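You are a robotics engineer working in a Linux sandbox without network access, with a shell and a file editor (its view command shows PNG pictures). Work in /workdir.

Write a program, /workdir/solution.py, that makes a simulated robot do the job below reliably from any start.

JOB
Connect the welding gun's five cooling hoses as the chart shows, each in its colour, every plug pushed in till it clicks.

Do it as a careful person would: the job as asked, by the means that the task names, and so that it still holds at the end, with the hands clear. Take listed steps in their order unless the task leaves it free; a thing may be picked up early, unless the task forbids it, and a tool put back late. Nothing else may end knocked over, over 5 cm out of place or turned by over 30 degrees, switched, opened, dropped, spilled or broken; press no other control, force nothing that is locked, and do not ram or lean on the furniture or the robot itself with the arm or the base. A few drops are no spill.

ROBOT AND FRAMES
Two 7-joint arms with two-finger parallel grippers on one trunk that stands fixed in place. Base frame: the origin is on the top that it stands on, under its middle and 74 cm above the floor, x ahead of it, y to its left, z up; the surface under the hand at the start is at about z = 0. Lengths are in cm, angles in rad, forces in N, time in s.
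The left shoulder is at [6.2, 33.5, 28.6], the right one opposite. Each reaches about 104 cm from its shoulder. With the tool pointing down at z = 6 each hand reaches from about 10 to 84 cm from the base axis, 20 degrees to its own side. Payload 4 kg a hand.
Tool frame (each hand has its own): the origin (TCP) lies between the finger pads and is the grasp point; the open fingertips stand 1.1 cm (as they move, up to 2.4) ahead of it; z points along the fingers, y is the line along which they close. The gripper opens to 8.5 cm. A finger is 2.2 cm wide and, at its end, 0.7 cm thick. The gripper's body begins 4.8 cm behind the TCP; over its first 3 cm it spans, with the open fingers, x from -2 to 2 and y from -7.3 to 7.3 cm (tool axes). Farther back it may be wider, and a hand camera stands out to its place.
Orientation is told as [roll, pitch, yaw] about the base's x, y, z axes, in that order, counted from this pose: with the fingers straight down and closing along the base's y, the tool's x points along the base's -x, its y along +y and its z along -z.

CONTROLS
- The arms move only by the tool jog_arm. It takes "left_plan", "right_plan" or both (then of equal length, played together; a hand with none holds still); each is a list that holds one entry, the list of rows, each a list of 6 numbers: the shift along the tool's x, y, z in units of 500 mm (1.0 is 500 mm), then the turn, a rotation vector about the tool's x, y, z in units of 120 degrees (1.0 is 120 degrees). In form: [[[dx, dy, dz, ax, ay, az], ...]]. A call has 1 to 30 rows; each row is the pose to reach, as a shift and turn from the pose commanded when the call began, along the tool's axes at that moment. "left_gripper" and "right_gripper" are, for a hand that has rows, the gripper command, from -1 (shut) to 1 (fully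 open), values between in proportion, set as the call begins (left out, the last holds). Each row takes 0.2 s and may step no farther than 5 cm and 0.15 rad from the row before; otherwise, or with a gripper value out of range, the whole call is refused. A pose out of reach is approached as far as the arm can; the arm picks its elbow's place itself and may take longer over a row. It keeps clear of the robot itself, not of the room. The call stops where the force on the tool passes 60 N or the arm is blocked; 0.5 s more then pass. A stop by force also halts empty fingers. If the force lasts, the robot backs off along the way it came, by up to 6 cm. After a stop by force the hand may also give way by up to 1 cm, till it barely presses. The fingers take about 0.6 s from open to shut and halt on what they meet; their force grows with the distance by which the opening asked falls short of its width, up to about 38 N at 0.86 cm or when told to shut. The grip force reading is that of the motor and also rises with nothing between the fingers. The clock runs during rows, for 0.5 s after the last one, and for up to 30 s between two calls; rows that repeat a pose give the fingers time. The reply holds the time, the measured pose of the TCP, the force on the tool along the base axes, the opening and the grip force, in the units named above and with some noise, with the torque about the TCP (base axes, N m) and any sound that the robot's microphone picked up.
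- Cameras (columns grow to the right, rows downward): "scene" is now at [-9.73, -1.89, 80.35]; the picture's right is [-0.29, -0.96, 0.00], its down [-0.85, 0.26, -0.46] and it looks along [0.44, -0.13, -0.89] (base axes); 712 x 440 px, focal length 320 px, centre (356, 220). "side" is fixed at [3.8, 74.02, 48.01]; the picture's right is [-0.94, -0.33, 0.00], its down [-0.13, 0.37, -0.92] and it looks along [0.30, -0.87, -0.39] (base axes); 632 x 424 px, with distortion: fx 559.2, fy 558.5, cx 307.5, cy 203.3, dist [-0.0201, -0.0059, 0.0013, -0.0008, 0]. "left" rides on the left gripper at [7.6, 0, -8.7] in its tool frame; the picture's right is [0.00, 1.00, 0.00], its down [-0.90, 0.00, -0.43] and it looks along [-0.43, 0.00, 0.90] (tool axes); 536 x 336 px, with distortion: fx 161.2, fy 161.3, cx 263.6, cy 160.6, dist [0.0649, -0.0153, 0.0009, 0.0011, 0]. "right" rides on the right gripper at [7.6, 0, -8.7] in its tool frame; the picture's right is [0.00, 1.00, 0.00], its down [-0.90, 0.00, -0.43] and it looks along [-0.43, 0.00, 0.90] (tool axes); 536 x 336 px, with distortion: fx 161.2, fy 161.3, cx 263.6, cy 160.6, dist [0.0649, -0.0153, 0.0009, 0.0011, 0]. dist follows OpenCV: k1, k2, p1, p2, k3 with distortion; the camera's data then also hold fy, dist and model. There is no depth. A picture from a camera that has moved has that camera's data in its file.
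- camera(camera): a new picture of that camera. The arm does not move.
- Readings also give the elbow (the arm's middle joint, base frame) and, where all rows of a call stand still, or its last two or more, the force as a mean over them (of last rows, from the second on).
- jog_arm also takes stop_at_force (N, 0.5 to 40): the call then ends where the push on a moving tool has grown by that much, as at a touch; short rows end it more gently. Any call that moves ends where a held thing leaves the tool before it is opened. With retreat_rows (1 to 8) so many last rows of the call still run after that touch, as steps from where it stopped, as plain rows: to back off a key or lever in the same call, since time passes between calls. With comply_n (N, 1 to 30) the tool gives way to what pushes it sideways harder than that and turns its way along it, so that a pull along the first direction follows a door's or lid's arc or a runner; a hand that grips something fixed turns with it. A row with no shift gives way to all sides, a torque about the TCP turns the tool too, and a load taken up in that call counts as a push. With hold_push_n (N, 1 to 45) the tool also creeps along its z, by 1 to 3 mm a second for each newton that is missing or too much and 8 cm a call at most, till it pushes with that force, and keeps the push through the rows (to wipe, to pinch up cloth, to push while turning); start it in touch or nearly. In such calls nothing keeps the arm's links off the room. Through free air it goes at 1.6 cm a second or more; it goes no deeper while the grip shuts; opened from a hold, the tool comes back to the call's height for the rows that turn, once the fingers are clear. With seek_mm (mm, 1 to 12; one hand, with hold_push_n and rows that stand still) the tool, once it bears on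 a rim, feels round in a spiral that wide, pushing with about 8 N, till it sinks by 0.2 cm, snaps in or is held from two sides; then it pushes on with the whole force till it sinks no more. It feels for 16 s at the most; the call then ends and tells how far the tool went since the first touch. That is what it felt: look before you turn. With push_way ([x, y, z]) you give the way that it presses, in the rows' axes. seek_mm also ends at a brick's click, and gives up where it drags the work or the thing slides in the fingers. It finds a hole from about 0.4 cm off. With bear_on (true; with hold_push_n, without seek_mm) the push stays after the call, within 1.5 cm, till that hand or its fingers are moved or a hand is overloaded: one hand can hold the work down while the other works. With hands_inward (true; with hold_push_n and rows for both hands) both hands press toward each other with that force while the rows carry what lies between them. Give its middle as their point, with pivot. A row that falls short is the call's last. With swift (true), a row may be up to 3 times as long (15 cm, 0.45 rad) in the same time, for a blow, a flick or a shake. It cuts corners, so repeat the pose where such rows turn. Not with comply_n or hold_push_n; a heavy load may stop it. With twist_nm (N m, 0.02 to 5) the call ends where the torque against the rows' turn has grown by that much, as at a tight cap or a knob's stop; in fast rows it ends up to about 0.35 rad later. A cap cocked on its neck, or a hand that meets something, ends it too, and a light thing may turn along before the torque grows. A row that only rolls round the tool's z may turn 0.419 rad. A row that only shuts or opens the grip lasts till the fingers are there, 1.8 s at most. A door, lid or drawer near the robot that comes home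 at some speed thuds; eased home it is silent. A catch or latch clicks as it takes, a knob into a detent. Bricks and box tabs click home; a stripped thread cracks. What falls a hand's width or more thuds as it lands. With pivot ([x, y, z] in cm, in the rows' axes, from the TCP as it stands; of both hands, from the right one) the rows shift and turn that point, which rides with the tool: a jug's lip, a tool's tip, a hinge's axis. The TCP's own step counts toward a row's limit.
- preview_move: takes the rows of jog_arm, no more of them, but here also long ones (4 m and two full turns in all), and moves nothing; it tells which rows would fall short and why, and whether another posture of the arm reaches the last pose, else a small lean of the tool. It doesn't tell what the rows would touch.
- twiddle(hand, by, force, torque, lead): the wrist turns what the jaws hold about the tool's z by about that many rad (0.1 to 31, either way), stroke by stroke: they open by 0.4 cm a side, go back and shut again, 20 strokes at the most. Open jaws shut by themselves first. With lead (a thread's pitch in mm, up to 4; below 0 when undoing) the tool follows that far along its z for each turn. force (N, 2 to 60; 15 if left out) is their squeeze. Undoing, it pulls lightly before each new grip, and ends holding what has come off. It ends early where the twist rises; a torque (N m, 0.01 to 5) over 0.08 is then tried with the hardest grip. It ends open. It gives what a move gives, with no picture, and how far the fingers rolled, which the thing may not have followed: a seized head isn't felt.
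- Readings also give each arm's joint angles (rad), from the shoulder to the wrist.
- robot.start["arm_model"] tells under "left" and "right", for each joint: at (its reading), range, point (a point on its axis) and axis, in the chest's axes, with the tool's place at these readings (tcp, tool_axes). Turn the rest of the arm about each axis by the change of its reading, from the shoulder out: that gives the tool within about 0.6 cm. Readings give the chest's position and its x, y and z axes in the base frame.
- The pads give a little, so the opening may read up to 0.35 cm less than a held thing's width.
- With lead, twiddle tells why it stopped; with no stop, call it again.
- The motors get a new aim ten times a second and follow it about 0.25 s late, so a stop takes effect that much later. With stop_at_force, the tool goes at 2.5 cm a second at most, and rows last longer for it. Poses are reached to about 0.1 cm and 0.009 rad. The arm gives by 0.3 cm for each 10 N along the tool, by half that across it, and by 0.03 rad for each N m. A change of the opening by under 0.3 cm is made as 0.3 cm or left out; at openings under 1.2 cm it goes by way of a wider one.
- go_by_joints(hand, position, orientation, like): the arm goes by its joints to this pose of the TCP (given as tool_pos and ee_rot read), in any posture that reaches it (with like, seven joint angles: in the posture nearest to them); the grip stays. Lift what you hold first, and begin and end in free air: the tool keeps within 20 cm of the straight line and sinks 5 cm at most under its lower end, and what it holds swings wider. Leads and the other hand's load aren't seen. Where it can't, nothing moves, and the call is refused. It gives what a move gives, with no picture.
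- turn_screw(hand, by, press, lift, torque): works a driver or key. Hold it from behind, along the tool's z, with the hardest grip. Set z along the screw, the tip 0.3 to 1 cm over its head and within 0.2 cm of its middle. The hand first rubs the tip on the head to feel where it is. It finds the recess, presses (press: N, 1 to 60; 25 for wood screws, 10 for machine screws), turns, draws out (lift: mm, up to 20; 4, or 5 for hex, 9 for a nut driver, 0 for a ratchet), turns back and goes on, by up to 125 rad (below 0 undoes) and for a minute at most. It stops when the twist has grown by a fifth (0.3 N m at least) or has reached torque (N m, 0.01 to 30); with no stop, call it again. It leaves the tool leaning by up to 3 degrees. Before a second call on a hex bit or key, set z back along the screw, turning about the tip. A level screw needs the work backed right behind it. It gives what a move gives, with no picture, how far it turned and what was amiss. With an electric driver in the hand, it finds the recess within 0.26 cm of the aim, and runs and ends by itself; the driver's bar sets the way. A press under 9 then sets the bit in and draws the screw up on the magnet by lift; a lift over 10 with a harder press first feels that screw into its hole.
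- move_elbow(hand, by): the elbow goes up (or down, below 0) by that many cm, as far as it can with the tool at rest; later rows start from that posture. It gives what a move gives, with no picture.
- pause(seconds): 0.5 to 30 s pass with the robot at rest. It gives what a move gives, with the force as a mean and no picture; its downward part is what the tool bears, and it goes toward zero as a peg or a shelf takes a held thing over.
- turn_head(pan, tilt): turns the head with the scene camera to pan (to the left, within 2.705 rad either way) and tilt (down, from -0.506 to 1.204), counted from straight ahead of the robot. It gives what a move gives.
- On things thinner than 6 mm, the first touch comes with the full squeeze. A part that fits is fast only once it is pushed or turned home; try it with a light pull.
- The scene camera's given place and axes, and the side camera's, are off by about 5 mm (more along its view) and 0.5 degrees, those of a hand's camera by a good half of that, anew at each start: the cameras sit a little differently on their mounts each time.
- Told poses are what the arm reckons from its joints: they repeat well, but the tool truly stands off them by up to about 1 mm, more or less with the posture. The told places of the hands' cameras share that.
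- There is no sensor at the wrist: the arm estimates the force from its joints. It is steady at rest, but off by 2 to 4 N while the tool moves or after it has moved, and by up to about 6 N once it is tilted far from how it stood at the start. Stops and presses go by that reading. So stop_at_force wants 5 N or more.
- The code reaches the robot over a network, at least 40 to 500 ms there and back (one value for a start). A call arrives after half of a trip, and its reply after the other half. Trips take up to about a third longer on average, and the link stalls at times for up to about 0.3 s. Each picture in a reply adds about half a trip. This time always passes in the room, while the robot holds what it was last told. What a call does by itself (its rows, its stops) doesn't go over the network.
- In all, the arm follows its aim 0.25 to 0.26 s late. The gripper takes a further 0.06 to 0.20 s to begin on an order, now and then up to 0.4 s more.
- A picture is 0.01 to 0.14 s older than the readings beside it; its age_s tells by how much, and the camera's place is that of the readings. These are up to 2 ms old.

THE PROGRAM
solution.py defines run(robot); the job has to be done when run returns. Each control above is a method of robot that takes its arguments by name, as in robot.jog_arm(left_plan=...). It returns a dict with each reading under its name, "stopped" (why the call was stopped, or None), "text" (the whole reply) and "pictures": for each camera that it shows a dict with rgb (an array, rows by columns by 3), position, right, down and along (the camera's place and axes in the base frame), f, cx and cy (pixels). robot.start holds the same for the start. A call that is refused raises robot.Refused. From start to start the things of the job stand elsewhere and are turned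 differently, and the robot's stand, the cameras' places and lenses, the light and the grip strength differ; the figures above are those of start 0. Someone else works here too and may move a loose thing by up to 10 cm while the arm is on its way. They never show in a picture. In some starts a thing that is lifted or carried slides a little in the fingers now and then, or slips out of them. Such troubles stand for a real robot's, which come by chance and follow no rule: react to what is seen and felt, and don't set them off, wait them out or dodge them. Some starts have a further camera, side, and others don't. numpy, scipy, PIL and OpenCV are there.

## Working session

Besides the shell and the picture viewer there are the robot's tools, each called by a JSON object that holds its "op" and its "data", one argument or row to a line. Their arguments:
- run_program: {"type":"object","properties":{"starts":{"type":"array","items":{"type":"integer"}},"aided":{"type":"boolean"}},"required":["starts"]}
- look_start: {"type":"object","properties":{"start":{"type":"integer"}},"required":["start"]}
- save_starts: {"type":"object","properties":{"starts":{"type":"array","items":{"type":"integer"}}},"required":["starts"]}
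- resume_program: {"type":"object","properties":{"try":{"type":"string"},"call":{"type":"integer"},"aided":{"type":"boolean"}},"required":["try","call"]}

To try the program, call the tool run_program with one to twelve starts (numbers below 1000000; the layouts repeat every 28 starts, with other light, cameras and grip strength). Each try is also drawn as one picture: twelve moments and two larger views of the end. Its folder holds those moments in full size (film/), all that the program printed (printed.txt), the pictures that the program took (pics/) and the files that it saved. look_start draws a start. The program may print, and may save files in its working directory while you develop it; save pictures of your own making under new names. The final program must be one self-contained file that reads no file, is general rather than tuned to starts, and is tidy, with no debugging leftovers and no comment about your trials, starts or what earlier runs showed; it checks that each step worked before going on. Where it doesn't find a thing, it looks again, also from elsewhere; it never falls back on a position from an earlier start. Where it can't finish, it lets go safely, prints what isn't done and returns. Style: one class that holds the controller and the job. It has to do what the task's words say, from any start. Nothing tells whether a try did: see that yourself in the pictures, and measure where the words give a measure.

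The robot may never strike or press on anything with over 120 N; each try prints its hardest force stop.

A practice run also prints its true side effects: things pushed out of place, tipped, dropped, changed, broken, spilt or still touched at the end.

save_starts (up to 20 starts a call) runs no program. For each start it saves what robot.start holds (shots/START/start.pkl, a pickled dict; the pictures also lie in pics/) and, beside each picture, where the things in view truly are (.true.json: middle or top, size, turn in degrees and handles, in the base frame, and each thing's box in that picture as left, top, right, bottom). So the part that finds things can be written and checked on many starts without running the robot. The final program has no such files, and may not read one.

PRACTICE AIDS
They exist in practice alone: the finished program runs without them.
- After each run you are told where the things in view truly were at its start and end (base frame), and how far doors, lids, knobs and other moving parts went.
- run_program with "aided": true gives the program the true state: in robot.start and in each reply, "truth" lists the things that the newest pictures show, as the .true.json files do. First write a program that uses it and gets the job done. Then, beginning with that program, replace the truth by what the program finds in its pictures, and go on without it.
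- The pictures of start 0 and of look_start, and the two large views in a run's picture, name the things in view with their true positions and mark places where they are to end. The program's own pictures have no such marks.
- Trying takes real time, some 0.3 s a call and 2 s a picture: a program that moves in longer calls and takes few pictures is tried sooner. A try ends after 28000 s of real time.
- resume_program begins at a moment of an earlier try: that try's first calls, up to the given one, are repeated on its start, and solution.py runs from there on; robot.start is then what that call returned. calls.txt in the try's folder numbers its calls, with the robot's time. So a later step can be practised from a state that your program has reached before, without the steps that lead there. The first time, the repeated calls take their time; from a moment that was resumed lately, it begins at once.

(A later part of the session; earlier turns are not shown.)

View /workdir/v/a.png

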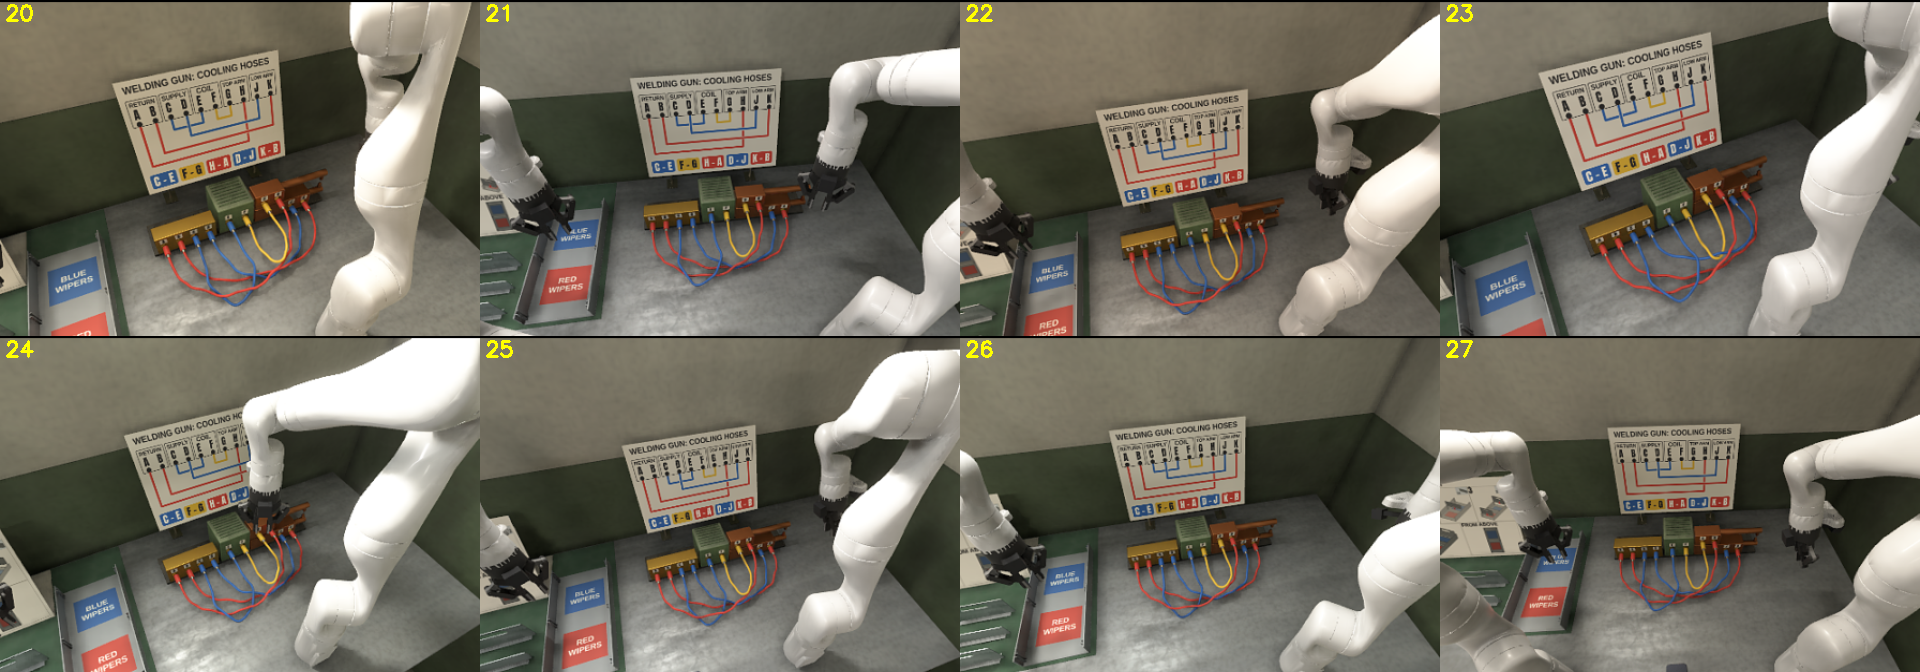

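{"op": "run_program", "data": {
  "starts": [18,22],
  "aided": true
}}

```text
start 18: the program ran to its end; ended at 1623 s after 866 calls; force stops 0; side effects: none; picture: runs/031_start18/film.png
truly, at the start (base frame, cm): blue cooling hose middle [26.7, -16.5, 0.4]; blue hose plug middle [27.6, 7.4, 0.8], turned 177.0 degrees; blue hose plug middle [28.0, -40.3, 0.8], turned 7.0 degrees; blue cooling hose middle [41.7, -13.4, 0.4]; blue hose plug middle [45.0, 10.3, 0.8], turned 173.0 degrees; blue hose plug middle [38.0, -37.0, 0.8], turned 166.0 degrees; yellow cooling hose middle [38.0, -13.3, 0.5]; yellow hose plug middle [35.6, 3.8, 0.8], turned -170.0 degrees; yellow hose plug middle [38.3, -30.6, 0.8], turned -2.0 degrees; red cooling hose middle [25.7, -18.7, 0.9]; red hose plug middle [22.0, 10.4, 0.8], turned -171.0 degrees; red hose plug middle [26.2, -48.1, 0.8], turned -1.0 degrees; red cooling hose middle [36.3, -16.9, 0.6]; red hose plug middle [39.8, 12.2, 0.8], turned 167.0 degrees; red hose plug middle [33.4, -46.2, 0.8], turned -3.0 degrees
truly, at the end (base frame, cm): blue cooling hose middle [35.2, -5.5, 3.0]; blue hose plug middle [47.5, -0.1, 4.5], turned 97.0 degrees; blue hose plug middle [47.5, -10.5, 6.0], turned 89.0 degrees; blue cooling hose middle [36.6, -17.7, 2.0]; blue hose plug middle [47.5, -4.4, 4.5], turned 95.0 degrees; blue hose plug middle [47.5, -30.8, 3.6], turned 55.0 degrees; yellow cooling hose middle [38.5, -19.7, 5.5]; yellow hose plug middle [47.5, -15.5, 6.0], turned 89.0 degrees; yellow hose plug middle [47.5, -21.5, 9.2], turned 89.0 degrees; red cooling hose middle [34.8, -8.8, 4.4]; red hose plug middle [47.5, 8.5, 4.5], turned 146.0 degrees; red hose plug middle [47.5, -25.8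, 9.2], turned 89.0 degrees; red cooling hose middle [36.2, -14.5, 2.9]; red hose plug middle [47.5, 4.2, 4.5], turned -97.0 degrees; red hose plug middle [47.5, -35.1, 3.6], turned -92.0 degrees; wiper caddy middle [41.5, 34.0, 3.0], turned -90.0 degrees
Port G: the fingers do not hold what they should.
Port J: the right hand did not get through.
Port J: the right hand did not get through.
Port J: the right hand did not get through.
Port K: the plug has slid too far in the fingers.
Port H: the left hand did not get through.
All five hoses are connected and have clicked.

start 22: the program ran to its end; ended at 1329 s after 650 calls; force stops 0; side effects: none; picture: runs/031_start22/film.png
truly, at the start (base frame, cm): blue cooling hose middle [24.8, -22.2, 0.4]; blue hose plug middle [19.3, 1.1, 0.8], turned -167.0 degrees; blue hose plug middle [31.3, -45.2, 0.8], turned -169.0 degrees; blue cooling hose middle [34.9, -19.2, 0.4]; blue hose plug middle [34.0, 4.7, 0.8], turned -179.0 degrees; blue hose plug middle [36.9, -43.0, 0.8], turned 7.0 degrees; yellow cooling hose middle [29.5, -21.0, 0.6]; yellow hose plug middle [30.5, -3.6, 0.8], turned 176.0 degrees; yellow hose plug middle [28.0, -38.3, 0.9], turned 17.0 degrees; red cooling hose middle [12.4, -17.9, 0.4]; red hose plug middle [8.0, 11.2, 0.8], turned 12.0 degrees; red hose plug middle [15.7, -47.1, 0.8], turned 9.0 degrees; red cooling hose middle [18.9, -16.6, 0.4]; red hose plug middle [17.1, 12.7, 0.8], turned 7.0 degrees; red hose plug middle [19.6, -46.0, 0.8], turned 4.0 degrees
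truly, at the end (base frame, cm): blue cooling hose middle [25.2, -5.4, 3.0]; blue hose plug middle [37.5, -0.1, 4.5], turned 119.0 degrees; blue hose plug middle [37.5, -10.5, 6.0], turned 89.0 degrees; blue cooling hose middle [26.5, -17.6, 2.5]; blue hose plug middle [37.5, -4.4, 4.5], turned -91.0 degrees; blue hose plug middle [37.5, -30.8, 3.6], turned -91.0 degrees; yellow cooling hose middle [28.0, -18.6, 6.9]; yellow hose plug middle [37.5, -15.4, 6.0], turned 91.0 degrees; yellow hose plug middle [37.5, -21.5, 9.2], turned 91.0 degrees; red cooling hose middle [24.7, -8.8, 4.4]; red hose plug middle [37.5, 8.5, 4.5], turned 91.0 degrees; red hose plug middle [37.5, -25.8, 9.2], turned 90.0 degrees; red cooling hose middle [26.0, -15.5, 1.8]; red hose plug middle [37.5, 4.2, 4.5], turned 129.0 degrees; red hose plug middle [37.5, -35.1, 3.6], turned -88.0 degrees; wiper caddy middle [31.5, 34.0, 3.0], turned -90.0 degrees
All five hoses are connected and have clicked.
```

```bash
cd /workdir && cp final_v7.py solution.py && cmp final_v7.py solution.py && wc -l solution.py && ls runs | tail -8 && grep -B6 -A2 "GLIDE FAILED" runs/031_start18/log.txt | cut -c1-250 | head -80
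```

```text
1549 solution.py
030_start22
030_start23
030_start24
030_start25
030_start26
030_start27
031_start18
031_start22
  453.9 r n=13 st [39.83, -41.03, 7.68, -1.82, -0.39, -0.5] F [-2.1, -0.2, 2.3] gap 2.45 q [-0.1, 0.9, 0.6, 1.6, -0.6, 1.5, -0.9] 
aim view 72 moved [-0.1  -0.03 -0.04] err [-0.11 -0.21  0.24] cost 10.0
  458.2 r n=5 st [37.49, -37.91, 2.8, -1.86, -0.27, -0.5] F [-1.9, -0.3, -0.3] gap 2.45 q [-0.0, 0.9, 0.6, 1.8, -0.6, 1.3, -1.0] {'stop_at_force': 15}
  459.7 r n=3 st [36.92, -37.14, 1.14, -1.86, -0.27, -0.5] F [-1.6, 0.6, 0.5] gap 2.45 q [0.0, 0.9, 0.6, 1.8, -0.7, 1.2, -1.0] {'stop_at_force': 8}
  461.3 r n=2 st [36.93, -37.14, 1.15, -1.86, -0.27, -0.5] F [-1.8, 0.9, 1.0] gap 1.33 q [0.0, 0.9, 0.6, 1.8, -0.7, 1.2, -1.0] 
  462.2 r n=2 st [37.8, -38.08, 3.09, -1.86, -0.27, -0.5] F [-1.5, 0.1, -0.7] gap 0.0 q [-0.0, 0.9, 0.6, 1.8, -0.6, 1.3, -1.0]  stopped in row 2 (right hand): the held thing left the tool; the commanded pose is now the measured one
GLIDE FAILED right [37.84, -38.11, 3.26, -1.86, -0.27, -0.5] stopped in row 2 (right hand): the held thing left the tool; the commanded pose is now the measured one
TROUBLE the right hand did not get through
  464.8 r n=8 st [39.59, -40.07, 16.99, -1.86, -0.27, -0.49] F [-0.9, 0.5, -0.5] gap 0.0 q [-0.0, 0.7, 0.7, 1.6, -0.5, 1.6, -1.1] 
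--
  515.8 r n=18 st [39.59, -40.65, 7.72, -1.82, -0.35, -0.51] F [-2.1, 0.2, 0.0] gap 2.39 q [-0.0, 0.9, 0.7, 1.6, -0.6, 1.5, -0.9] 
aim view 84 moved [-0.07 -0.    0.03] err [-0.09 -0.26  0.27] cost 13.4
  519.6 r n=4 st [37.55, -37.89, 2.86, -1.85, -0.29, -0.5] F [-0.8, 0.4, 1.7] gap 2.39 q [0.1, 0.9, 0.7, 1.8, -0.7, 1.3, -0.9] {'stop_at_force': 15}
  521.2 r n=3 st [36.74, -37.01, 1.16, -1.86, -0.28, -0.5] F [-1.3, 0.2, 1.6] gap 2.39 q [0.1, 0.9, 0.7, 1.8, -0.7, 1.3, -0.9] {'stop_at_force': 8}
  522.6 r n=2 st [36.74, -37.03, 1.19, -1.86, -0.28, -0.5] F [-1.4, -0.4, 2.7] gap 1.33 q [0.1, 0.9, 0.7, 1.8, -0.7, 1.3, -0.9] 
  523.6 r n=2 st [37.64, -37.99, 3.17, -1.86, -0.28, -0.5] F [-0.8, -0.7, 0.9] gap 0.0 q [0.1, 0.9, 0.7, 1.8, -0.7, 1.3, -0.9]  stopped in row 2 (right hand): the held thing left the tool; the commanded pose is now the measured one
GLIDE FAILED right [37.65, -38.01, 3.3, -1.86, -0.28, -0.5] stopped in row 2 (right hand): the held thing left the tool; the commanded pose is now the measured one
TROUBLE the right hand did not get through
  526.2 r n=8 st [39.41, -39.91, 17.03, -1.86, -0.27, -0.5] F [-1.4, 1.5, 0.6] gap 0.0 q [0.1, 0.7, 0.8, 1.6, -0.5, 1.6, -1.1] 
--
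  575.1 r n=18 st [39.43, -40.87, 7.64, -1.81, -0.39, -0.5] F [-0.1, -1.8, 0.9] gap 2.39 q [0.0, 0.9, 0.8, 1.6, -0.7, 1.6, -0.8] 
aim view 96 moved [-0.08 -0.02 -0.07] err [-0.11 -0.25  0.26] cost 14.7
  579.1 r n=5 st [37.37, -37.81, 2.86, -1.86, -0.29, -0.5] F [-0.6, 0.2, 1.1] gap 2.39 q [0.1, 1.0, 0.8, 1.8, -0.8, 1.4, -0.8] {'stop_at_force': 15}
  580.6 r n=3 st [36.72, -37.06, 1.12, -1.86, -0.28, -0.5] F [-0.2, -1.7, 0.6] gap 2.39 q [0.1, 1.0, 0.8, 1.8, -0.8, 1.3, -0.8] {'stop_at_force': 8}
  582.1 r n=2 st [36.72, -37.07, 1.15, -1.87, -0.28, -0.5] F [-0.4, -1.2, 0.9] gap 1.36 q [0.1, 1.0, 0.8, 1.8, -0.8, 1.3, -0.8] 
  583.1 r n=2 st [37.62, -38.04, 3.16, -1.87, -0.28, -0.5] F [-0.4, -1.8, 1.0] gap 0.0 q [0.1, 1.0, 0.8, 1.8, -0.8, 1.4, -0.8]  stopped in row 2 (right hand): the held thing left the tool; the commanded pose is now the measured one
GLIDE FAILED right [37.62, -38.07, 3.26, -1.87, -0.28, -0.5] stopped in row 2 (right hand): the held thing left the tool; the commanded pose is now the measured one
TROUBLE the right hand did not get through
  585.6 r n=8 st [39.43, -40.04, 16.97, -1.87, -0.28, -0.49] F [1.0, -1.4, 0.0] gap 0.0 q [0.1, 0.8, 0.9, 1.6, -0.6, 1.7, -1.0] 
--
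  954.0 r n=3 st [29.57, -39.24, 1.32, -1.66, 0.45, -0.5] F [0.4, -1.7, 1.2] gap 2.45 q [0.6, 0.9, 0.6, 2.0, -0.1, 0.9, -1.5] {'stop_at_force': 8}
  955.3 r n=2 st [29.59, -39.22, 1.33, -1.67, 0.45, -0.5] F [-0.3, -2.1, 1.0] gap 1.55 q [0.6, 0.9, 0.6, 2.0, -0.1, 0.9, -1.5] 
  956.4 r n=2 st [30.69, -38.19, 3.33, -1.67, 0.45, -0.5] F [-0.3, -1.4, -0.8] gap 1.55 q [0.6, 0.9, 0.6, 2.0, -0.1, 1.0, -1.5] 
regrip from [ 1.3  -1.66  0.45 -0.5 ] 2.4 spot [-11.89 -47.97   0.92] [-1.66  0.6   0.  ]
  958.7 r n=8 st [36.72, -39.59, 2.83, -1.66, 0.6, -0.0] F [0.9, -1.1, 0.2] gap 1.55 q [0.9, 0.9, 0.8, 2.2, -0.1, 0.5, -1.8] 
  960.5 r n=3 st [36.74, -39.55, 1.25, -1.66, 0.6, 0.0] F [0.2, 0.1, 0.9] gap 1.55 q [0.9, 0.9, 0.8, 2.2, -0.1, 0.4, -1.8] {'stop_at_force': 8} stopped in row 3 (right hand): the force on the tool changed by as much as was asked; the commanded pose n
GLIDE FAILED right [36.68, -39.63, 0.92, -1.66, 0.6, 0.0] stopped in row 3 (right hand): the force on the tool changed by as much as was asked; the commanded pose now lies on the row's line, as far along as the tool got
  961.9 r n=2 st [36.71, -39.67, 1.23, -1.66, 0.6, 0.0] F [1.0, -0.7, 0.7] gap 2.45 q [0.9, 0.9, 0.8, 2.2, -0.1, 0.4, -1.8] 
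  963.7 r n=5 st [36.72, -39.05, 0.25, -1.66, 0.16, -0.0] F [-0.2, -0.2, -0.8] gap 2.45 q [0.2, 0.6, 0.4, 2.3, -0.2, 0.3, -1.4] {'stop_at_force': 8}
--
  1419.4 l n=5 st [46.0, -25.87, 8.71, 0.01, 0.31, 0.01] F [-10.1, 4.2, 3.0] gap 1.55 q [0.9, 1.1, -0.5, 0.8, 0.8, 1.3, -1.4] 
  1421.2 l n=4 st [46.17, -25.85, 8.73, -0.0, 0.31, 0.0] F [-21.2, 7.3, 4.4] gap 1.55 q [0.9, 1.1, -0.5, 0.8, 0.8, 1.2, -1.4] 
  1423.7 l n=9 st [46.17, -25.84, 8.66, 0.0, 0.33, -0.0] F [12.4, -5.1, -2.4] gap 1.55 q [0.9, 1.1, -0.5, 0.9, 0.8, 1.2, -1.4] 
push H False False
  1424.8 l n=2 st [46.11, -25.83, 8.72, 0.01, 0.34, 0.0] F [25.5, -5.1, -5.3] gap 1.55 q [0.9, 1.1, -0.5, 0.9, 0.8, 1.2, -1.4] 
  1425.9 l n=2 st [42.95, -26.52, 8.78, -0.0, 0.3, 0.01] F [-1.0, -0.6, -1.0] gap 1.55 q [1.0, 1.1, -0.5, 0.9, 0.8, 1.3, -1.4] 
GLIDE FAILED left [45.09, -26.11, 8.78, 0.0, 0.32, 0.0] None
TROUBLE the left hand did not get through
  1429.6 r n=11 st [31.5, -56.63, 22.13, -0.5, 0.0, -0.0] F [-0.1, 0.8, 0.1] gap 2.45 q [0.0, 0.2, 0.9, 1.9, -0.2, 1.1, 0.5] 
```

```bash
cd /workdir && sed -n 1,420p solution.py
```

```text
"""Connects the five cooling hoses of the welding gun as its chart shows.

Each round looks the bench over with both hand cameras and then does one thing:
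it plugs in one end of a hose, or lays an awkward end where it can be taken well.

Lengths are in cm, angles in rad and forces in N.  A "stance" of a hand is
[x, y, z, yaw, lean, roll]: the place of the fingertips, the heading of what
they hold, how far they point forward along it and how far they roll round it.
"""
import itertools
from types import SimpleNamespace

import cv2
import numpy as np
from scipy.optimize import least_squares
from scipy.spatial.distance import cdist
from scipy.spatial.transform import Rotation
from scipy.special import expit

HOSE_LENGTH = {"yellow": 30.0, "blue": 43.0, "red": 54.0}
HOSE_RADIUS = 0.38
BEND_COST = 5.0
CREDIBLE = 0.8

# Hues as log ratios of red and of blue to green.  The brass nipples look yellow.
HUES = {"red": (0.8, -0.08), "blue": (-0.38, 0.43), "yellow": (0.19, -0.68)}
COLOURS = tuple(HUES)

# The gun in its own frame: x into it, y to the left, from the table under the mouth of port A.
PORTS = {"A": (0.0, 4.5), "B": (-4.3, 4.5), "C": (-8.6, 4.5), "D": (-12.9, 4.5),
         "E": (-19.0, 6.0), "F": (-24.0, 6.0), "G": (-30.0, 9.2), "H": (-34.3, 9.2),
         "J": (-39.3, 3.6), "K": (-43.6, 3.6)}
LABELS = np.array([(0.55, side, height + 2.18) for side, height in PORTS.values()])
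BRASS, GREEN, COPPER = (0.22, -0.65), (-0.07, -0.22), (0.5, -0.5)
GUN_BLOCKS = (((0.6, -15.3, 1.0), (5.0, 2.1, 8.2), BRASS),
              ((0.6, -27.0, 1.0), (11.6, -15.9, 11.9), GREEN),
              ((0.6, -36.5, 7.7), (5.3, -27.4, 12.7), COPPER),
              ((0.6, -45.9, 1.0), (5.3, -27.4, 7.1), COPPER))
GUN_FITTINGS = (((0.2, -50.5, 0.0), (13.0, 4.0, 1.0)), ((1.8, -52.0, 2.5), (4.2, -36.0, 12.6)),
                ((0.1, -44.2, 3.0), (0.6, 0.6, 6.6)))

# Ports that are hard to get at once their neighbours are in use.
INNER_PORTS = "EH"

# The chart behind the gun: a point of its lower edge and how far it leans back; then a grid laid over it,
# the columns of the ports' dots in that grid, and the rows in which the lines run.
CHART_FOOT, CHART_LEAN = np.array([13.4, 0.0, 11.6]), 0.44
CHART_GRID, CHART_DOTS, CHART_ROWS = (300, 150), np.linspace(22, 282, len(PORTS)).astype(int), slice(28, 104)

# Boxes to keep out of: chart, caddy and wall in the gun's frame; post, arm bases and upper arms in the base frame.
WALL = -81.0
BENCH = (((12, -44, 0), (30, 0, 45)), ((-50, 16.5, 0), (15, 70, 6.5)), ((-60, -99, 0), (30, WALL, 99)))
STAND = (((-8, -5.5, 0), (9, 5.5, 14)), ((-8, -4, 0), (5, 4, 80)),
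         ((0, 27.5, 0), (12, 39.5, 25)), ((0, -39.5, 0), (12, -27.5, 25)),
         ((0, 25, 25), (15, 42, 70)), ((0, -42, 25), (15, -25, 70)))
WRIST_LINE = 18.0

# A plug's parts along its axis, from the middle of its sleeve: from, to, radius.
SLEEVE_RADIUS, SLEEVE_HALF, NIPPLE_TIP, FERRULE_END = 0.8, 1.4, 3.0, -2.2
PLUG_PARTS = {"nipple": (SLEEVE_HALF, NIPPLE_TIP, 0.39), "sleeve": (-SLEEVE_HALF, SLEEVE_HALF, SLEEVE_RADIUS),
              "ferrule": (FERRULE_END, -SLEEVE_HALF, 0.48), "hose": (-9.0, FERRULE_END, 0.35)}

# Corrections to try when a plug will not enter: sideways, up, lean.
PROBES = ((0, 0, 0), (0, 0.17, 0), (0, -0.17, 0), (-0.17, 0, 0), (0.17, 0, 0), (0, 0, 0.06), (0, 0, -0.06),
          (0.14, 0.2, 0), (-0.14, -0.2, 0), (-0.14, 0.2, 0), (0.14, -0.2, 0), (0, 0, 0.12), (0, 0, -0.12),
          (0, 0.36, 0), (0, -0.36, 0))
# Strokes that push a plug in: their length, and how far short of its seat it must be after them to count as stuck.
ENTERING, SEATING = ((1.5, 1.45), (1.0, 1.05)), ((0.4, 1.0),) * 6

HANDS = ("left", "right")
OTHER = {"left": "right", "right": "left"}
SIDE = {"left": 1, "right": -1}
UPPER_ARM, FOREARM, WRIST, FINGERTIP = 42.0, 31.4, 31.0, 2.4
CAMERA = np.array([7.6, 0.0, -8.7])
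FINGERS_DOWN = np.diag([-1.0, 1.0, -1.0])
CAMERA_AHEAD = np.diag([1.0, -1.0, -1.0])
READY_GAP = 2.4
USUAL_POSTURE = (0.2, 0.2, 0.0, 1.7, 0.0, 1.3, 0.0)
# Ways to pinch a hose and a sleeve: the opening on the way down, how near the tips go to the table, and a cost.
HOSE_PINCHES = ((READY_GAP, 0.1, 0.0), (1.5, 0.1, 1.5), (READY_GAP, 0.8, 2.5))
SLEEVE_PINCHES = ((READY_GAP, 0.05, 0.0), (2.05, 0.05, 1.0), (2.2, 0.7, 1.0))
LEANS = (0.15, 0.3, 0.45, 0.6)
HOVER, CARRY_HEIGHT, TRAVEL_HEIGHT, SWEEP = 8.0, 12.0, 17.0, 4.7
LABEL_PICTURES, SURVEY_PICTURES = 5, 5
ROUNDS = 60


class Trouble(Exception):
    """A step did not work out."""


class HoseJob:
    """The controller and the job."""

    def __init__(self, robot):
        self.robot = robot
        self.now = dict(robot.start)
        chest = np.array(robot.start["chest position"])
        self.shoulder = {hand: chest + robot.start["arm_model"][hand]["point"][1] for hand in HANDS}
        self.mount = {hand: np.zeros(6) for hand in HANDS}
        self.grey = {}
        self.chance = np.random.default_rng(1)
        self.gun = None
        self.chart = []
        self.port_colour = {}
        self.outlooks = {}
        self.views = []
        self.plugs = []
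        self.pairs = np.zeros((0, 2, 3))
        self.seated = {}
        self.clicked = set()
        self.first_short = {}
        self.presses = []
        self.untraced = np.zeros((0, 4))
        self.bad_spots = np.zeros((0, 2))
        self.used_spots = np.zeros((0, 2))
        self.bad_ports = []
        self.tries = []
        self.held = None

    # ------------------------------------------------------------------ motion

    @staticmethod
    def wrap(angle):
        return (angle + np.pi) % (2 * np.pi) - np.pi

    @staticmethod
    def unit(vectors):
        return vectors / np.linalg.norm(vectors, axis=-1, keepdims=True)

    @staticmethod
    def direction(yaw, pitch):
        flat = np.cos(pitch)
        return np.stack(np.broadcast_arrays(np.cos(yaw) * flat, np.sin(yaw) * flat, np.sin(pitch)), -1)

    @staticmethod
    def heading(vectors):
        return np.arctan2(vectors[..., 1], vectors[..., 0])

    @staticmethod
    def pose_of(stance):
        """The TCP and the tool axes of a stance, or of an array of stances."""
        stance = np.asarray(stance, float)
        turns = stance[..., [3, 5, 4]] * [1, 1, -1]
        axes = Rotation.from_euler("ZXY", turns).as_matrix() @ CAMERA_AHEAD
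        return stance[..., :3] - FINGERTIP * axes[..., 2], axes

    def backed(self, stance, distance):
        """Stances drawn back along the fingers."""
        along = self.pose_of(stance)[1][..., 2]
        return stance - np.concatenate([along * np.expand_dims(distance, -1), 0 * along], -1)

    def pose(self, hand):
        axes = Rotation.from_euler("xyz", self.now[hand + "_ee_rot"]).as_matrix() @ FINGERS_DOWN
        return np.array(self.now[hand + "_tool_pos"]), axes

    def stance(self, hand):
        """The present stance, its yaw counted the way in which the wrist is wound."""
        tcp, axes = self.pose(hand)
        yaw, roll, lean = Rotation.from_matrix(axes @ CAMERA_AHEAD).as_euler("ZXY") * [1, 1, -1]
        joints = self.now[hand + "_joint angles"]
        forearm = tcp - WRIST * axes[:, 2] - self.now[hand + "_elbow"]
        wound = joints[6] + joints[4] * np.cos(joints[5])
        guess = self.heading(forearm) - SIDE[hand] * wound
        return np.r_[tcp + FINGERTIP * axes[:, 2], guess + self.wrap(yaw - guess), lean, roll]

    def gap(self, hand):
        return self.now[hand + "_finger_gap"]

    def force(self, hand):
        return np.array(self.now[hand + "_wrist_force"])

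    def jog(self, hand, rows, gap=None, **options):
        """One call of jog_arm; the rows hold shifts (cm) and turns (rad) in the tool's axes."""
        options[hand + "_plan"] = [(np.asarray(rows) / ([50.0] * 3 + [np.radians(120)] * 3)).tolist()]
        if gap is not None:
            options[hand + "_gripper"] = float(np.clip(gap / 4.25 - 1, -1, 1))
        self.now = self.robot.jog_arm(**options)
        return self.now

    def rows_to(self, hand, stances):
        tcp, axes = self.pose(hand)
        places, turned = self.pose_of(stances)
        return np.hstack([(places - tcp) @ axes, Rotation.from_matrix(axes.T @ turned).as_rotvec()])

    def spread(self, way, step, turn=0.13):
        """Stances along a way, close enough together for one row each."""
        stances = []
        for start, end in zip(way, way[1:]):
            change = np.asarray(end) - start
            angle = np.linalg.norm(change[3:]) + 0.3 * np.abs(change[4:]).sum()
            shift = np.linalg.norm(change[:3]) + FINGERTIP * np.abs(change[4:]).sum()
            count = int(np.ceil(max(shift / step, angle / turn, 1)))
            stances.extend(start + change * k / count for k in range(1, count + 1))
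        return np.array(stances)

    def glide(self, hand, way, step=4.0, **options):
        """Takes a hand through these stances.  Tells whether it arrived without a stop."""
        path = self.spread([self.stance(hand), *way], step)
        for part in np.array_split(path, -(-len(path) // 24)):
            if self.jog(hand, self.rows_to(hand, part), **options)["stopped"]:
                return False
            left = self.rows_to(hand, part[-1:])[0]
            if np.linalg.norm(left[:3]) > 1.5 or np.linalg.norm(left[3:]) > 0.09:
                return False
        return True

    def move(self, hand, way, step=4.0, **options):
        if not self.glide(hand, way, step, **options):
            raise Trouble(f"the {hand} hand did not get through")

    def set_gap(self, hand, gap):
        self.jog(hand, np.zeros((2, 6)), gap)

    def arm_to(self, hand, stances):
        """From the shoulder to the wrist."""
        tcp, axes = self.pose_of(stances)
        return tcp - WRIST * axes[..., 2] - self.shoulder[hand]

    def reach_margin(self, hand, stances):
        """How far (cm) the wrist stays inside what it reaches without the upper arm tipping backward."""
        arm = self.arm_to(hand, stances)
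        distance = np.linalg.norm(arm, axis=-1)
        upright = np.hypot(np.linalg.norm(arm[..., :2], axis=-1), arm[..., 2] - UPPER_ARM) - FOREARM
        wound = np.abs(np.asarray(stances)[..., 3] - self.heading(arm))
        return np.min([distance - 25.5, 72.0 - distance, upright, 15 * (2.7 - wound)], axis=0)

    def wrist_bend(self, hand, stances):
        """How far the hand is bent in from the line of the forearm; the wrist flips where this passes zero."""
        arm = self.arm_to(hand, stances)
        distance, outward = np.linalg.norm(arm, axis=-1), self.unit(arm * [1, 1, 0])
        cos = (distance ** 2 + FOREARM ** 2 - UPPER_ARM ** 2) / (2 * distance * FOREARM)
        along = self.pose_of(stances)[1][..., 2]
        forearm = np.arcsin(arm[..., 2] / distance) - np.arccos(np.clip(cos, -1, 1))
        return forearm + np.pi / 2 - np.arctan2((along * outward).sum(-1), -along[..., 2])

    def eased(self, hand, way):
        """A way in short steps, the hand tilted and turned about its fingertips where it would not reach."""
        stances = self.spread([self.stance(hand), *way], 3.9, 0.128)
        for _ in range(5):
            arm = self.arm_to(hand, stances)
            flat, height, bearing = np.linalg.norm(arm[:, :2], axis=1), arm[:, 2], self.heading(arm)
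            near, far = (np.sqrt(np.maximum(limit ** 2 - height ** 2, 0)) for limit in (27.5, 70.0))
            upright = 3 + np.sqrt(np.maximum(FOREARM ** 2 - np.maximum(UPPER_ARM - height, 0) ** 2, 0))
            wanted = np.clip(flat, np.maximum(near, upright), far)
            tilt = np.clip((wanted - flat) / (WRIST + FINGERTIP), -0.15, 0.15)
            x, y, _ = (arm + self.shoulder[hand]).T
            line = WRIST_LINE + np.interp(-SIDE[hand] * y, (15, 25), (0, 3))
            ahead = np.clip((line - x) / (WRIST + FINGERTIP), 0, 0.15)
            yaw = stances[:, 3] = np.clip(stances[:, 3], bearing - 2.7, bearing + 2.7)
            stances[:, 4] -= tilt * np.cos(bearing - yaw) + ahead * np.cos(yaw)
            stances[:, 5] -= tilt * np.sin(bearing - yaw) - ahead * np.sin(yaw)
        return list(stances)

    def travel(self, hand, goal, gap=READY_GAP):
        """Takes an empty hand to a goal, high over the hoses.  Tells whether it arrived."""
        way = [np.r_[end[:2], max(end[2], TRAVEL_HEIGHT), end[3:]] for end in (self.stance(hand), goal)]
        return self.glide(hand, self.eased(hand, way + [goal]), gap=gap)

    def unwind(self, hand):
        """Brings an arm that has got into a bad posture back into its usual one."""
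        home = np.array([self.shoulder[hand][0] + 32, self.shoulder[hand][1], 24, 0, 0, 0])
        self.travel(hand, home)
        tcp, axes = self.pose_of(home)
        turns = Rotation.from_matrix(axes @ FINGERS_DOWN).as_euler("xyz")
        try:
            self.now = self.robot.go_by_joints(hand=hand, position=tcp.tolist(), orientation=turns.tolist(),
                                               like=list(USUAL_POSTURE))
        except self.robot.Refused as refusal:
            print(refusal)

    def reach(self, hand, goal, gap=READY_GAP):
        """Travels to a goal, a second time if the arm falls short or ends up twisted."""
        if self.travel(hand, goal, gap):
            joints = self.now[hand + "_joint angles"]
            if abs(joints[2]) < 1.6 and abs(joints[4]) < 2.2 and joints[5] > -0.5:
                return True
        self.unwind(hand)
        return self.travel(hand, goal, gap)

    def park(self, hand, aside):
        """Takes a hand at least that far out on its own side, with the elbow up."""
        here = self.stance(hand)
        if SIDE[hand] * here[1] < aside - 2 or here[2] < TRAVEL_HEIGHT - 1:
            ahead = np.interp(aside, (50, 75), (35, 22))
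            self.reach(hand, np.array([ahead, SIDE[hand] * aside, 22, SIDE[hand] * 0.5, 0, 0]))
        joints = self.now[hand + "_joint angles"]
        if abs(joints[1] * np.sin(joints[2])) > 0.25:
            self.now = self.robot.move_elbow(hand=hand, by=20)

    def make_room(self, hand, stances):
        """Takes the other hand out of the way of this one, as it stands and at these stances."""
        centres, radii = self.hand_balls([self.stance(hand), *stances])
        farthest = min(-WALL - 3 - self.gun[1], 75) if hand == "left" else 75
        self.park(OTHER[hand], np.clip((radii - SIDE[hand] * centres[..., 1]).max() + 18, 32, farthest))

    def looking_from(self, camera, turns):
        """The stances, turned by this yaw, lean and roll, that bring the hand's camera to these places."""
        stances = np.concatenate([np.zeros_like(turns), turns], -1).astype(float)
        tcp, axes = self.pose_of(stances)
        stances[..., :3] = camera - tcp - axes @ CAMERA
        return stances

    def sight(self, stances, points):
        """The rays from the hand's camera at each stance to the points, and which ones it sees."""
        tcp, axes = self.pose_of(stances)
        rays = points - (tcp + axes @ CAMERA)[:, None]
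        forward, across, down = np.moveaxis(rays @ axes, -1, 0)
        depth = np.maximum(0.9 * down - 0.43 * forward, 0.01)
        row, column = (-0.9 * forward - 0.43 * down) / depth, np.abs(across) / depth
        return rays, (depth > 5) & (column < 1.3) & (row > -0.8) & (row < np.maximum(0.06, 0.55 * column - 0.15))

    # ----------------------------------------------------------------- cameras

    def look(self, camera):
        """A new picture, with its camera's place corrected as far as that is known."""
        picture = self.robot.camera(camera=camera)["pictures"][camera]
        view = SimpleNamespace(
            camera=camera, rgb=np.asarray(picture["rgb"], np.float32),
            told_origin=np.array(picture["position"], float),
            told_axes=np.array([picture[key] for key in ("right", "down", "along")], float).T,
            focal=np.array([picture["f"], picture.get("fy", picture["f"])]),
            centre=np.array([picture["cx"], picture["cy"]]),
            dist=np.array(picture.get("dist", np.zeros(5)), float))
        view.free, view.labels = np.ones(view.rgb.shape[:2], np.float32), {}
        self.place(view, np.zeros(6))
        if camera in HANDS:
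            view.tcp, view.tool = self.pose(camera)
            self.hide_fingers(view, self.gap(camera) / 2)
            self.place(view, self.mount[camera])
            self.hide_hand(view, OTHER[camera])
        return view

    @staticmethod
    def place(view, error):
        view.axes = view.told_axes @ Rotation.from_rotvec(error[:3]).as_matrix()
        view.origin = view.told_origin + view.told_axes @ error[3:]

    def hide_fingers(self, view, half_gap):
        side = np.array([(1.2, half_gap + 1.3, 3.1), (1.7, half_gap + 1.7, -0.2),
                         (1.7, half_gap + 3.6, -1.3), (1.9, 7.6, -5.8)])
        outline = np.vstack([side[::-1] * [1, -1, 1], side])
        corners = self.project(view, view.tcp + outline @ view.tool.T)
        cv2.fillPoly(view.free, [np.vstack([corners, [[9000, 9000], [-9000, 9000]]]).astype(np.int32)], 0)

    def hide_hand(self, view, hand):
        """Leaves out what the other hand covers in a picture."""
        tcp, axes = self.pose(hand)
        half = self.gap(hand) / 2
        parts = [((-5, -5, -36), (5, 5, -8.5)), ((-6.5, -5.5, -18), (10.5, 5.5, -8))]
        for side in (1, -1):
            parts += [((-1.25, side * half, -1.5), (1.25, side * (half + 0.85), FINGERTIP + 0.15)),
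                      ((-1.5, 0, -3.5), (1.5, side * (half + 3.0), -1.6)),
                      ((-2.2, 0, -8.5), (2.2, side * 7.3, -3.5))]
        for low, high in parts:
            self.blank(view, view.free, tcp + self.corners(low, high) @ axes.T)

    @staticmethod
    def corners(low, high):
        return np.array(list(itertools.product(*zip(low, high))), float)

    def blank(self, view, image, corners):
        """Zeroes the outline of a convex thing."""
        corners = corners[(corners - view.origin) @ view.axes[:, 2] > 1]
        if len(corners) > 2:
            pixels = np.int32(np.clip(self.project(view, corners), -2000, 2000) * 8)
            cv2.fillConvexPoly(image, cv2.convexHull(pixels), 0, shift=3)

    @staticmethod
    def project(view, points):
        """Pixels of points; what the lens cannot see falls far outside the picture."""
        local = (points - view.origin) @ view.axes
        depth = np.maximum(local[..., 2], 1e-3)
        x, y = np.clip(local[..., 0] / depth, -50, 50), np.clip(local[..., 1] / depth, -50, 50)
        k1, k2, p1, p2, k3 = view.dist
        square = np.minimum(x * x + y * y, 4.5)
        scale = 1 + square * (k1 + square * (k2 + square * k3))
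        bent = np.stack([x * scale + 2 * p1 * x * y + p2 * (square + 2 * x * x),
                         y * scale + 2 * p2 * x * y + p1 * (square + 2 * y * y)], -1)
        return bent * view.focal + view.centre

    @staticmethod
    def sample(image, pixels):
        """The values of an image at any array of pixels, zero outside it."""
        flat = pixels.reshape(-1, 2).astype(np.float32)
        count = len(flat)
        padded = np.zeros((count // 1024 + 1, 1024, 2), np.float32)
        padded.reshape(-1, 2)[:count] = flat
        values = cv2.remap(image, padded, None, cv2.INTER_LINEAR)
        return values.reshape(-1, *image.shape[2:])[:count].reshape(pixels.shape[:-1] + image.shape[2:])

    def chroma(self, view):
        """Log ratios of red and of blue to green, with the grey table as zero."""
        light = np.log(view.rgb + 6)
        ratios = light[..., [0, 2]] - light[..., [1]]
        if view.camera not in self.grey:
            table = np.stack(np.meshgrid(np.arange(8.0, 40), np.arange(-55.0, 15), 0.0), -1).reshape(-1, 3)
            pixels = self.project(view, table)
            seen = self.sample(view.free, pixels) > 0.99
            if seen.sum() < 300:
                return ratios
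            self.grey[view.camera] = np.median(self.sample(ratios, pixels[seen]), axis=0)
        return ratios - self.grey[view.camera]

    @staticmethod
    def likeness(ratios, hue, full):
        """From 0 to 1: how much each pixel has this hue; that share of its strength counts in full."""
        along, across = ratios @ np.float32(hue), ratios @ np.float32([-hue[1], hue[0]])
        strength = np.clip(along / np.float32(full * np.dot(hue, hue)), 0, 1)
        return strength * np.exp(-(np.arctan2(across, along) / 0.4) ** 4)

    def hues_at(self, view, points):
        """How red, blue and yellow the points look, and whether they are in sight at all."""
        if not hasattr(view, "hues"):
            ratios = cv2.GaussianBlur(self.chroma(view), (0, 0), 0.5)
            layers = [self.likeness(ratios, hue, 0.9) * view.free for hue in HUES.values()]
            self.blank(view, layers[COLOURS.index("yellow")], self.from_gun(self.corners(*GUN_BLOCKS[0][:2])))
            view.hues = np.dstack(layers + [view.free])
        return self.sample(view.hues, self.project(view, points))
```

```bash
cd /workdir && grep -B4 -A1 "GLIDE FAILED" runs/031_start22/log.txt | cut -c1-260 | grep -B5 "TROUBLE" | head -40; echo ------; for r in runs/029_start* runs/030_start*; do echo "$r: $(grep -c 'left the tool' $r/calls.txt 2>/dev/null) | $(tr '\n' ';' < $r/printed.txt | cut -c1-330)"; done; head -5 runs/029_start18/calls.txt | cut -c1-200
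```

```text
------
runs/029_start14: 0 | All five hoses are connected and have clicked.;
runs/029_start15: 0 | Port J: the plug has slid too far in the fingers.;All five hoses are connected and have clicked.;
runs/029_start16: 0 | Port F: the plug has slid too far in the fingers.;All five hoses are connected and have clicked.;
runs/029_start17: 0 | Port G: something is in the way of the fingers.;Port G: the plug has slid too far in the fingers.;Port E: the plug has slid too far in the fingers.;All five hoses are connected and have clicked.;
runs/029_start18: 0 | Port G: the right hand did not get through.;Port G: the right hand did not get through.;Port G: the plug has slid too far in the fingers.;Port E: the plug has slid too far in the fingers.;All five hoses are connected and have clicked.;
runs/029_start19: 0 | Port G: something is in the way of the fingers.;Port G: the plug has slid too far in the fingers.;All five hoses are connected and have clicked.;
runs/030_start20: 0 | Port E: the plug has slid too far in the fingers.;All five hoses are connected and have clicked.;
runs/030_start21: 0 | All five hoses are connected and have clicked.;
runs/030_start22: 0 | Port G: the right hand did not get through.;All five hoses are connected and have clicked.;
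runs/030_start23: 0 | Port J: the plug is not where it was seen.;Port E: the right hand did not get through.;All five hoses are connected and have clicked.;
runs/030_start24: 0 | Port F: the plug has slid too far in the fingers.;Port E: something is in the way of the fingers.;All five hoses are connected and have clicked.;
runs/030_start25: 0 | All five hoses are connected and have clicked.;
runs/030_start26: 0 | All five hoses are connected and have clicked.;
runs/030_start27: 0 | Port E: the plug has slid too far in the fingers.;All five hoses are connected and have clicked.;
1 0.1 s camera
2 5.3 s jog_arm
3 9.8 s jog_arm
4 14.1 s jog_arm
5 16.0 s jog_arm
```

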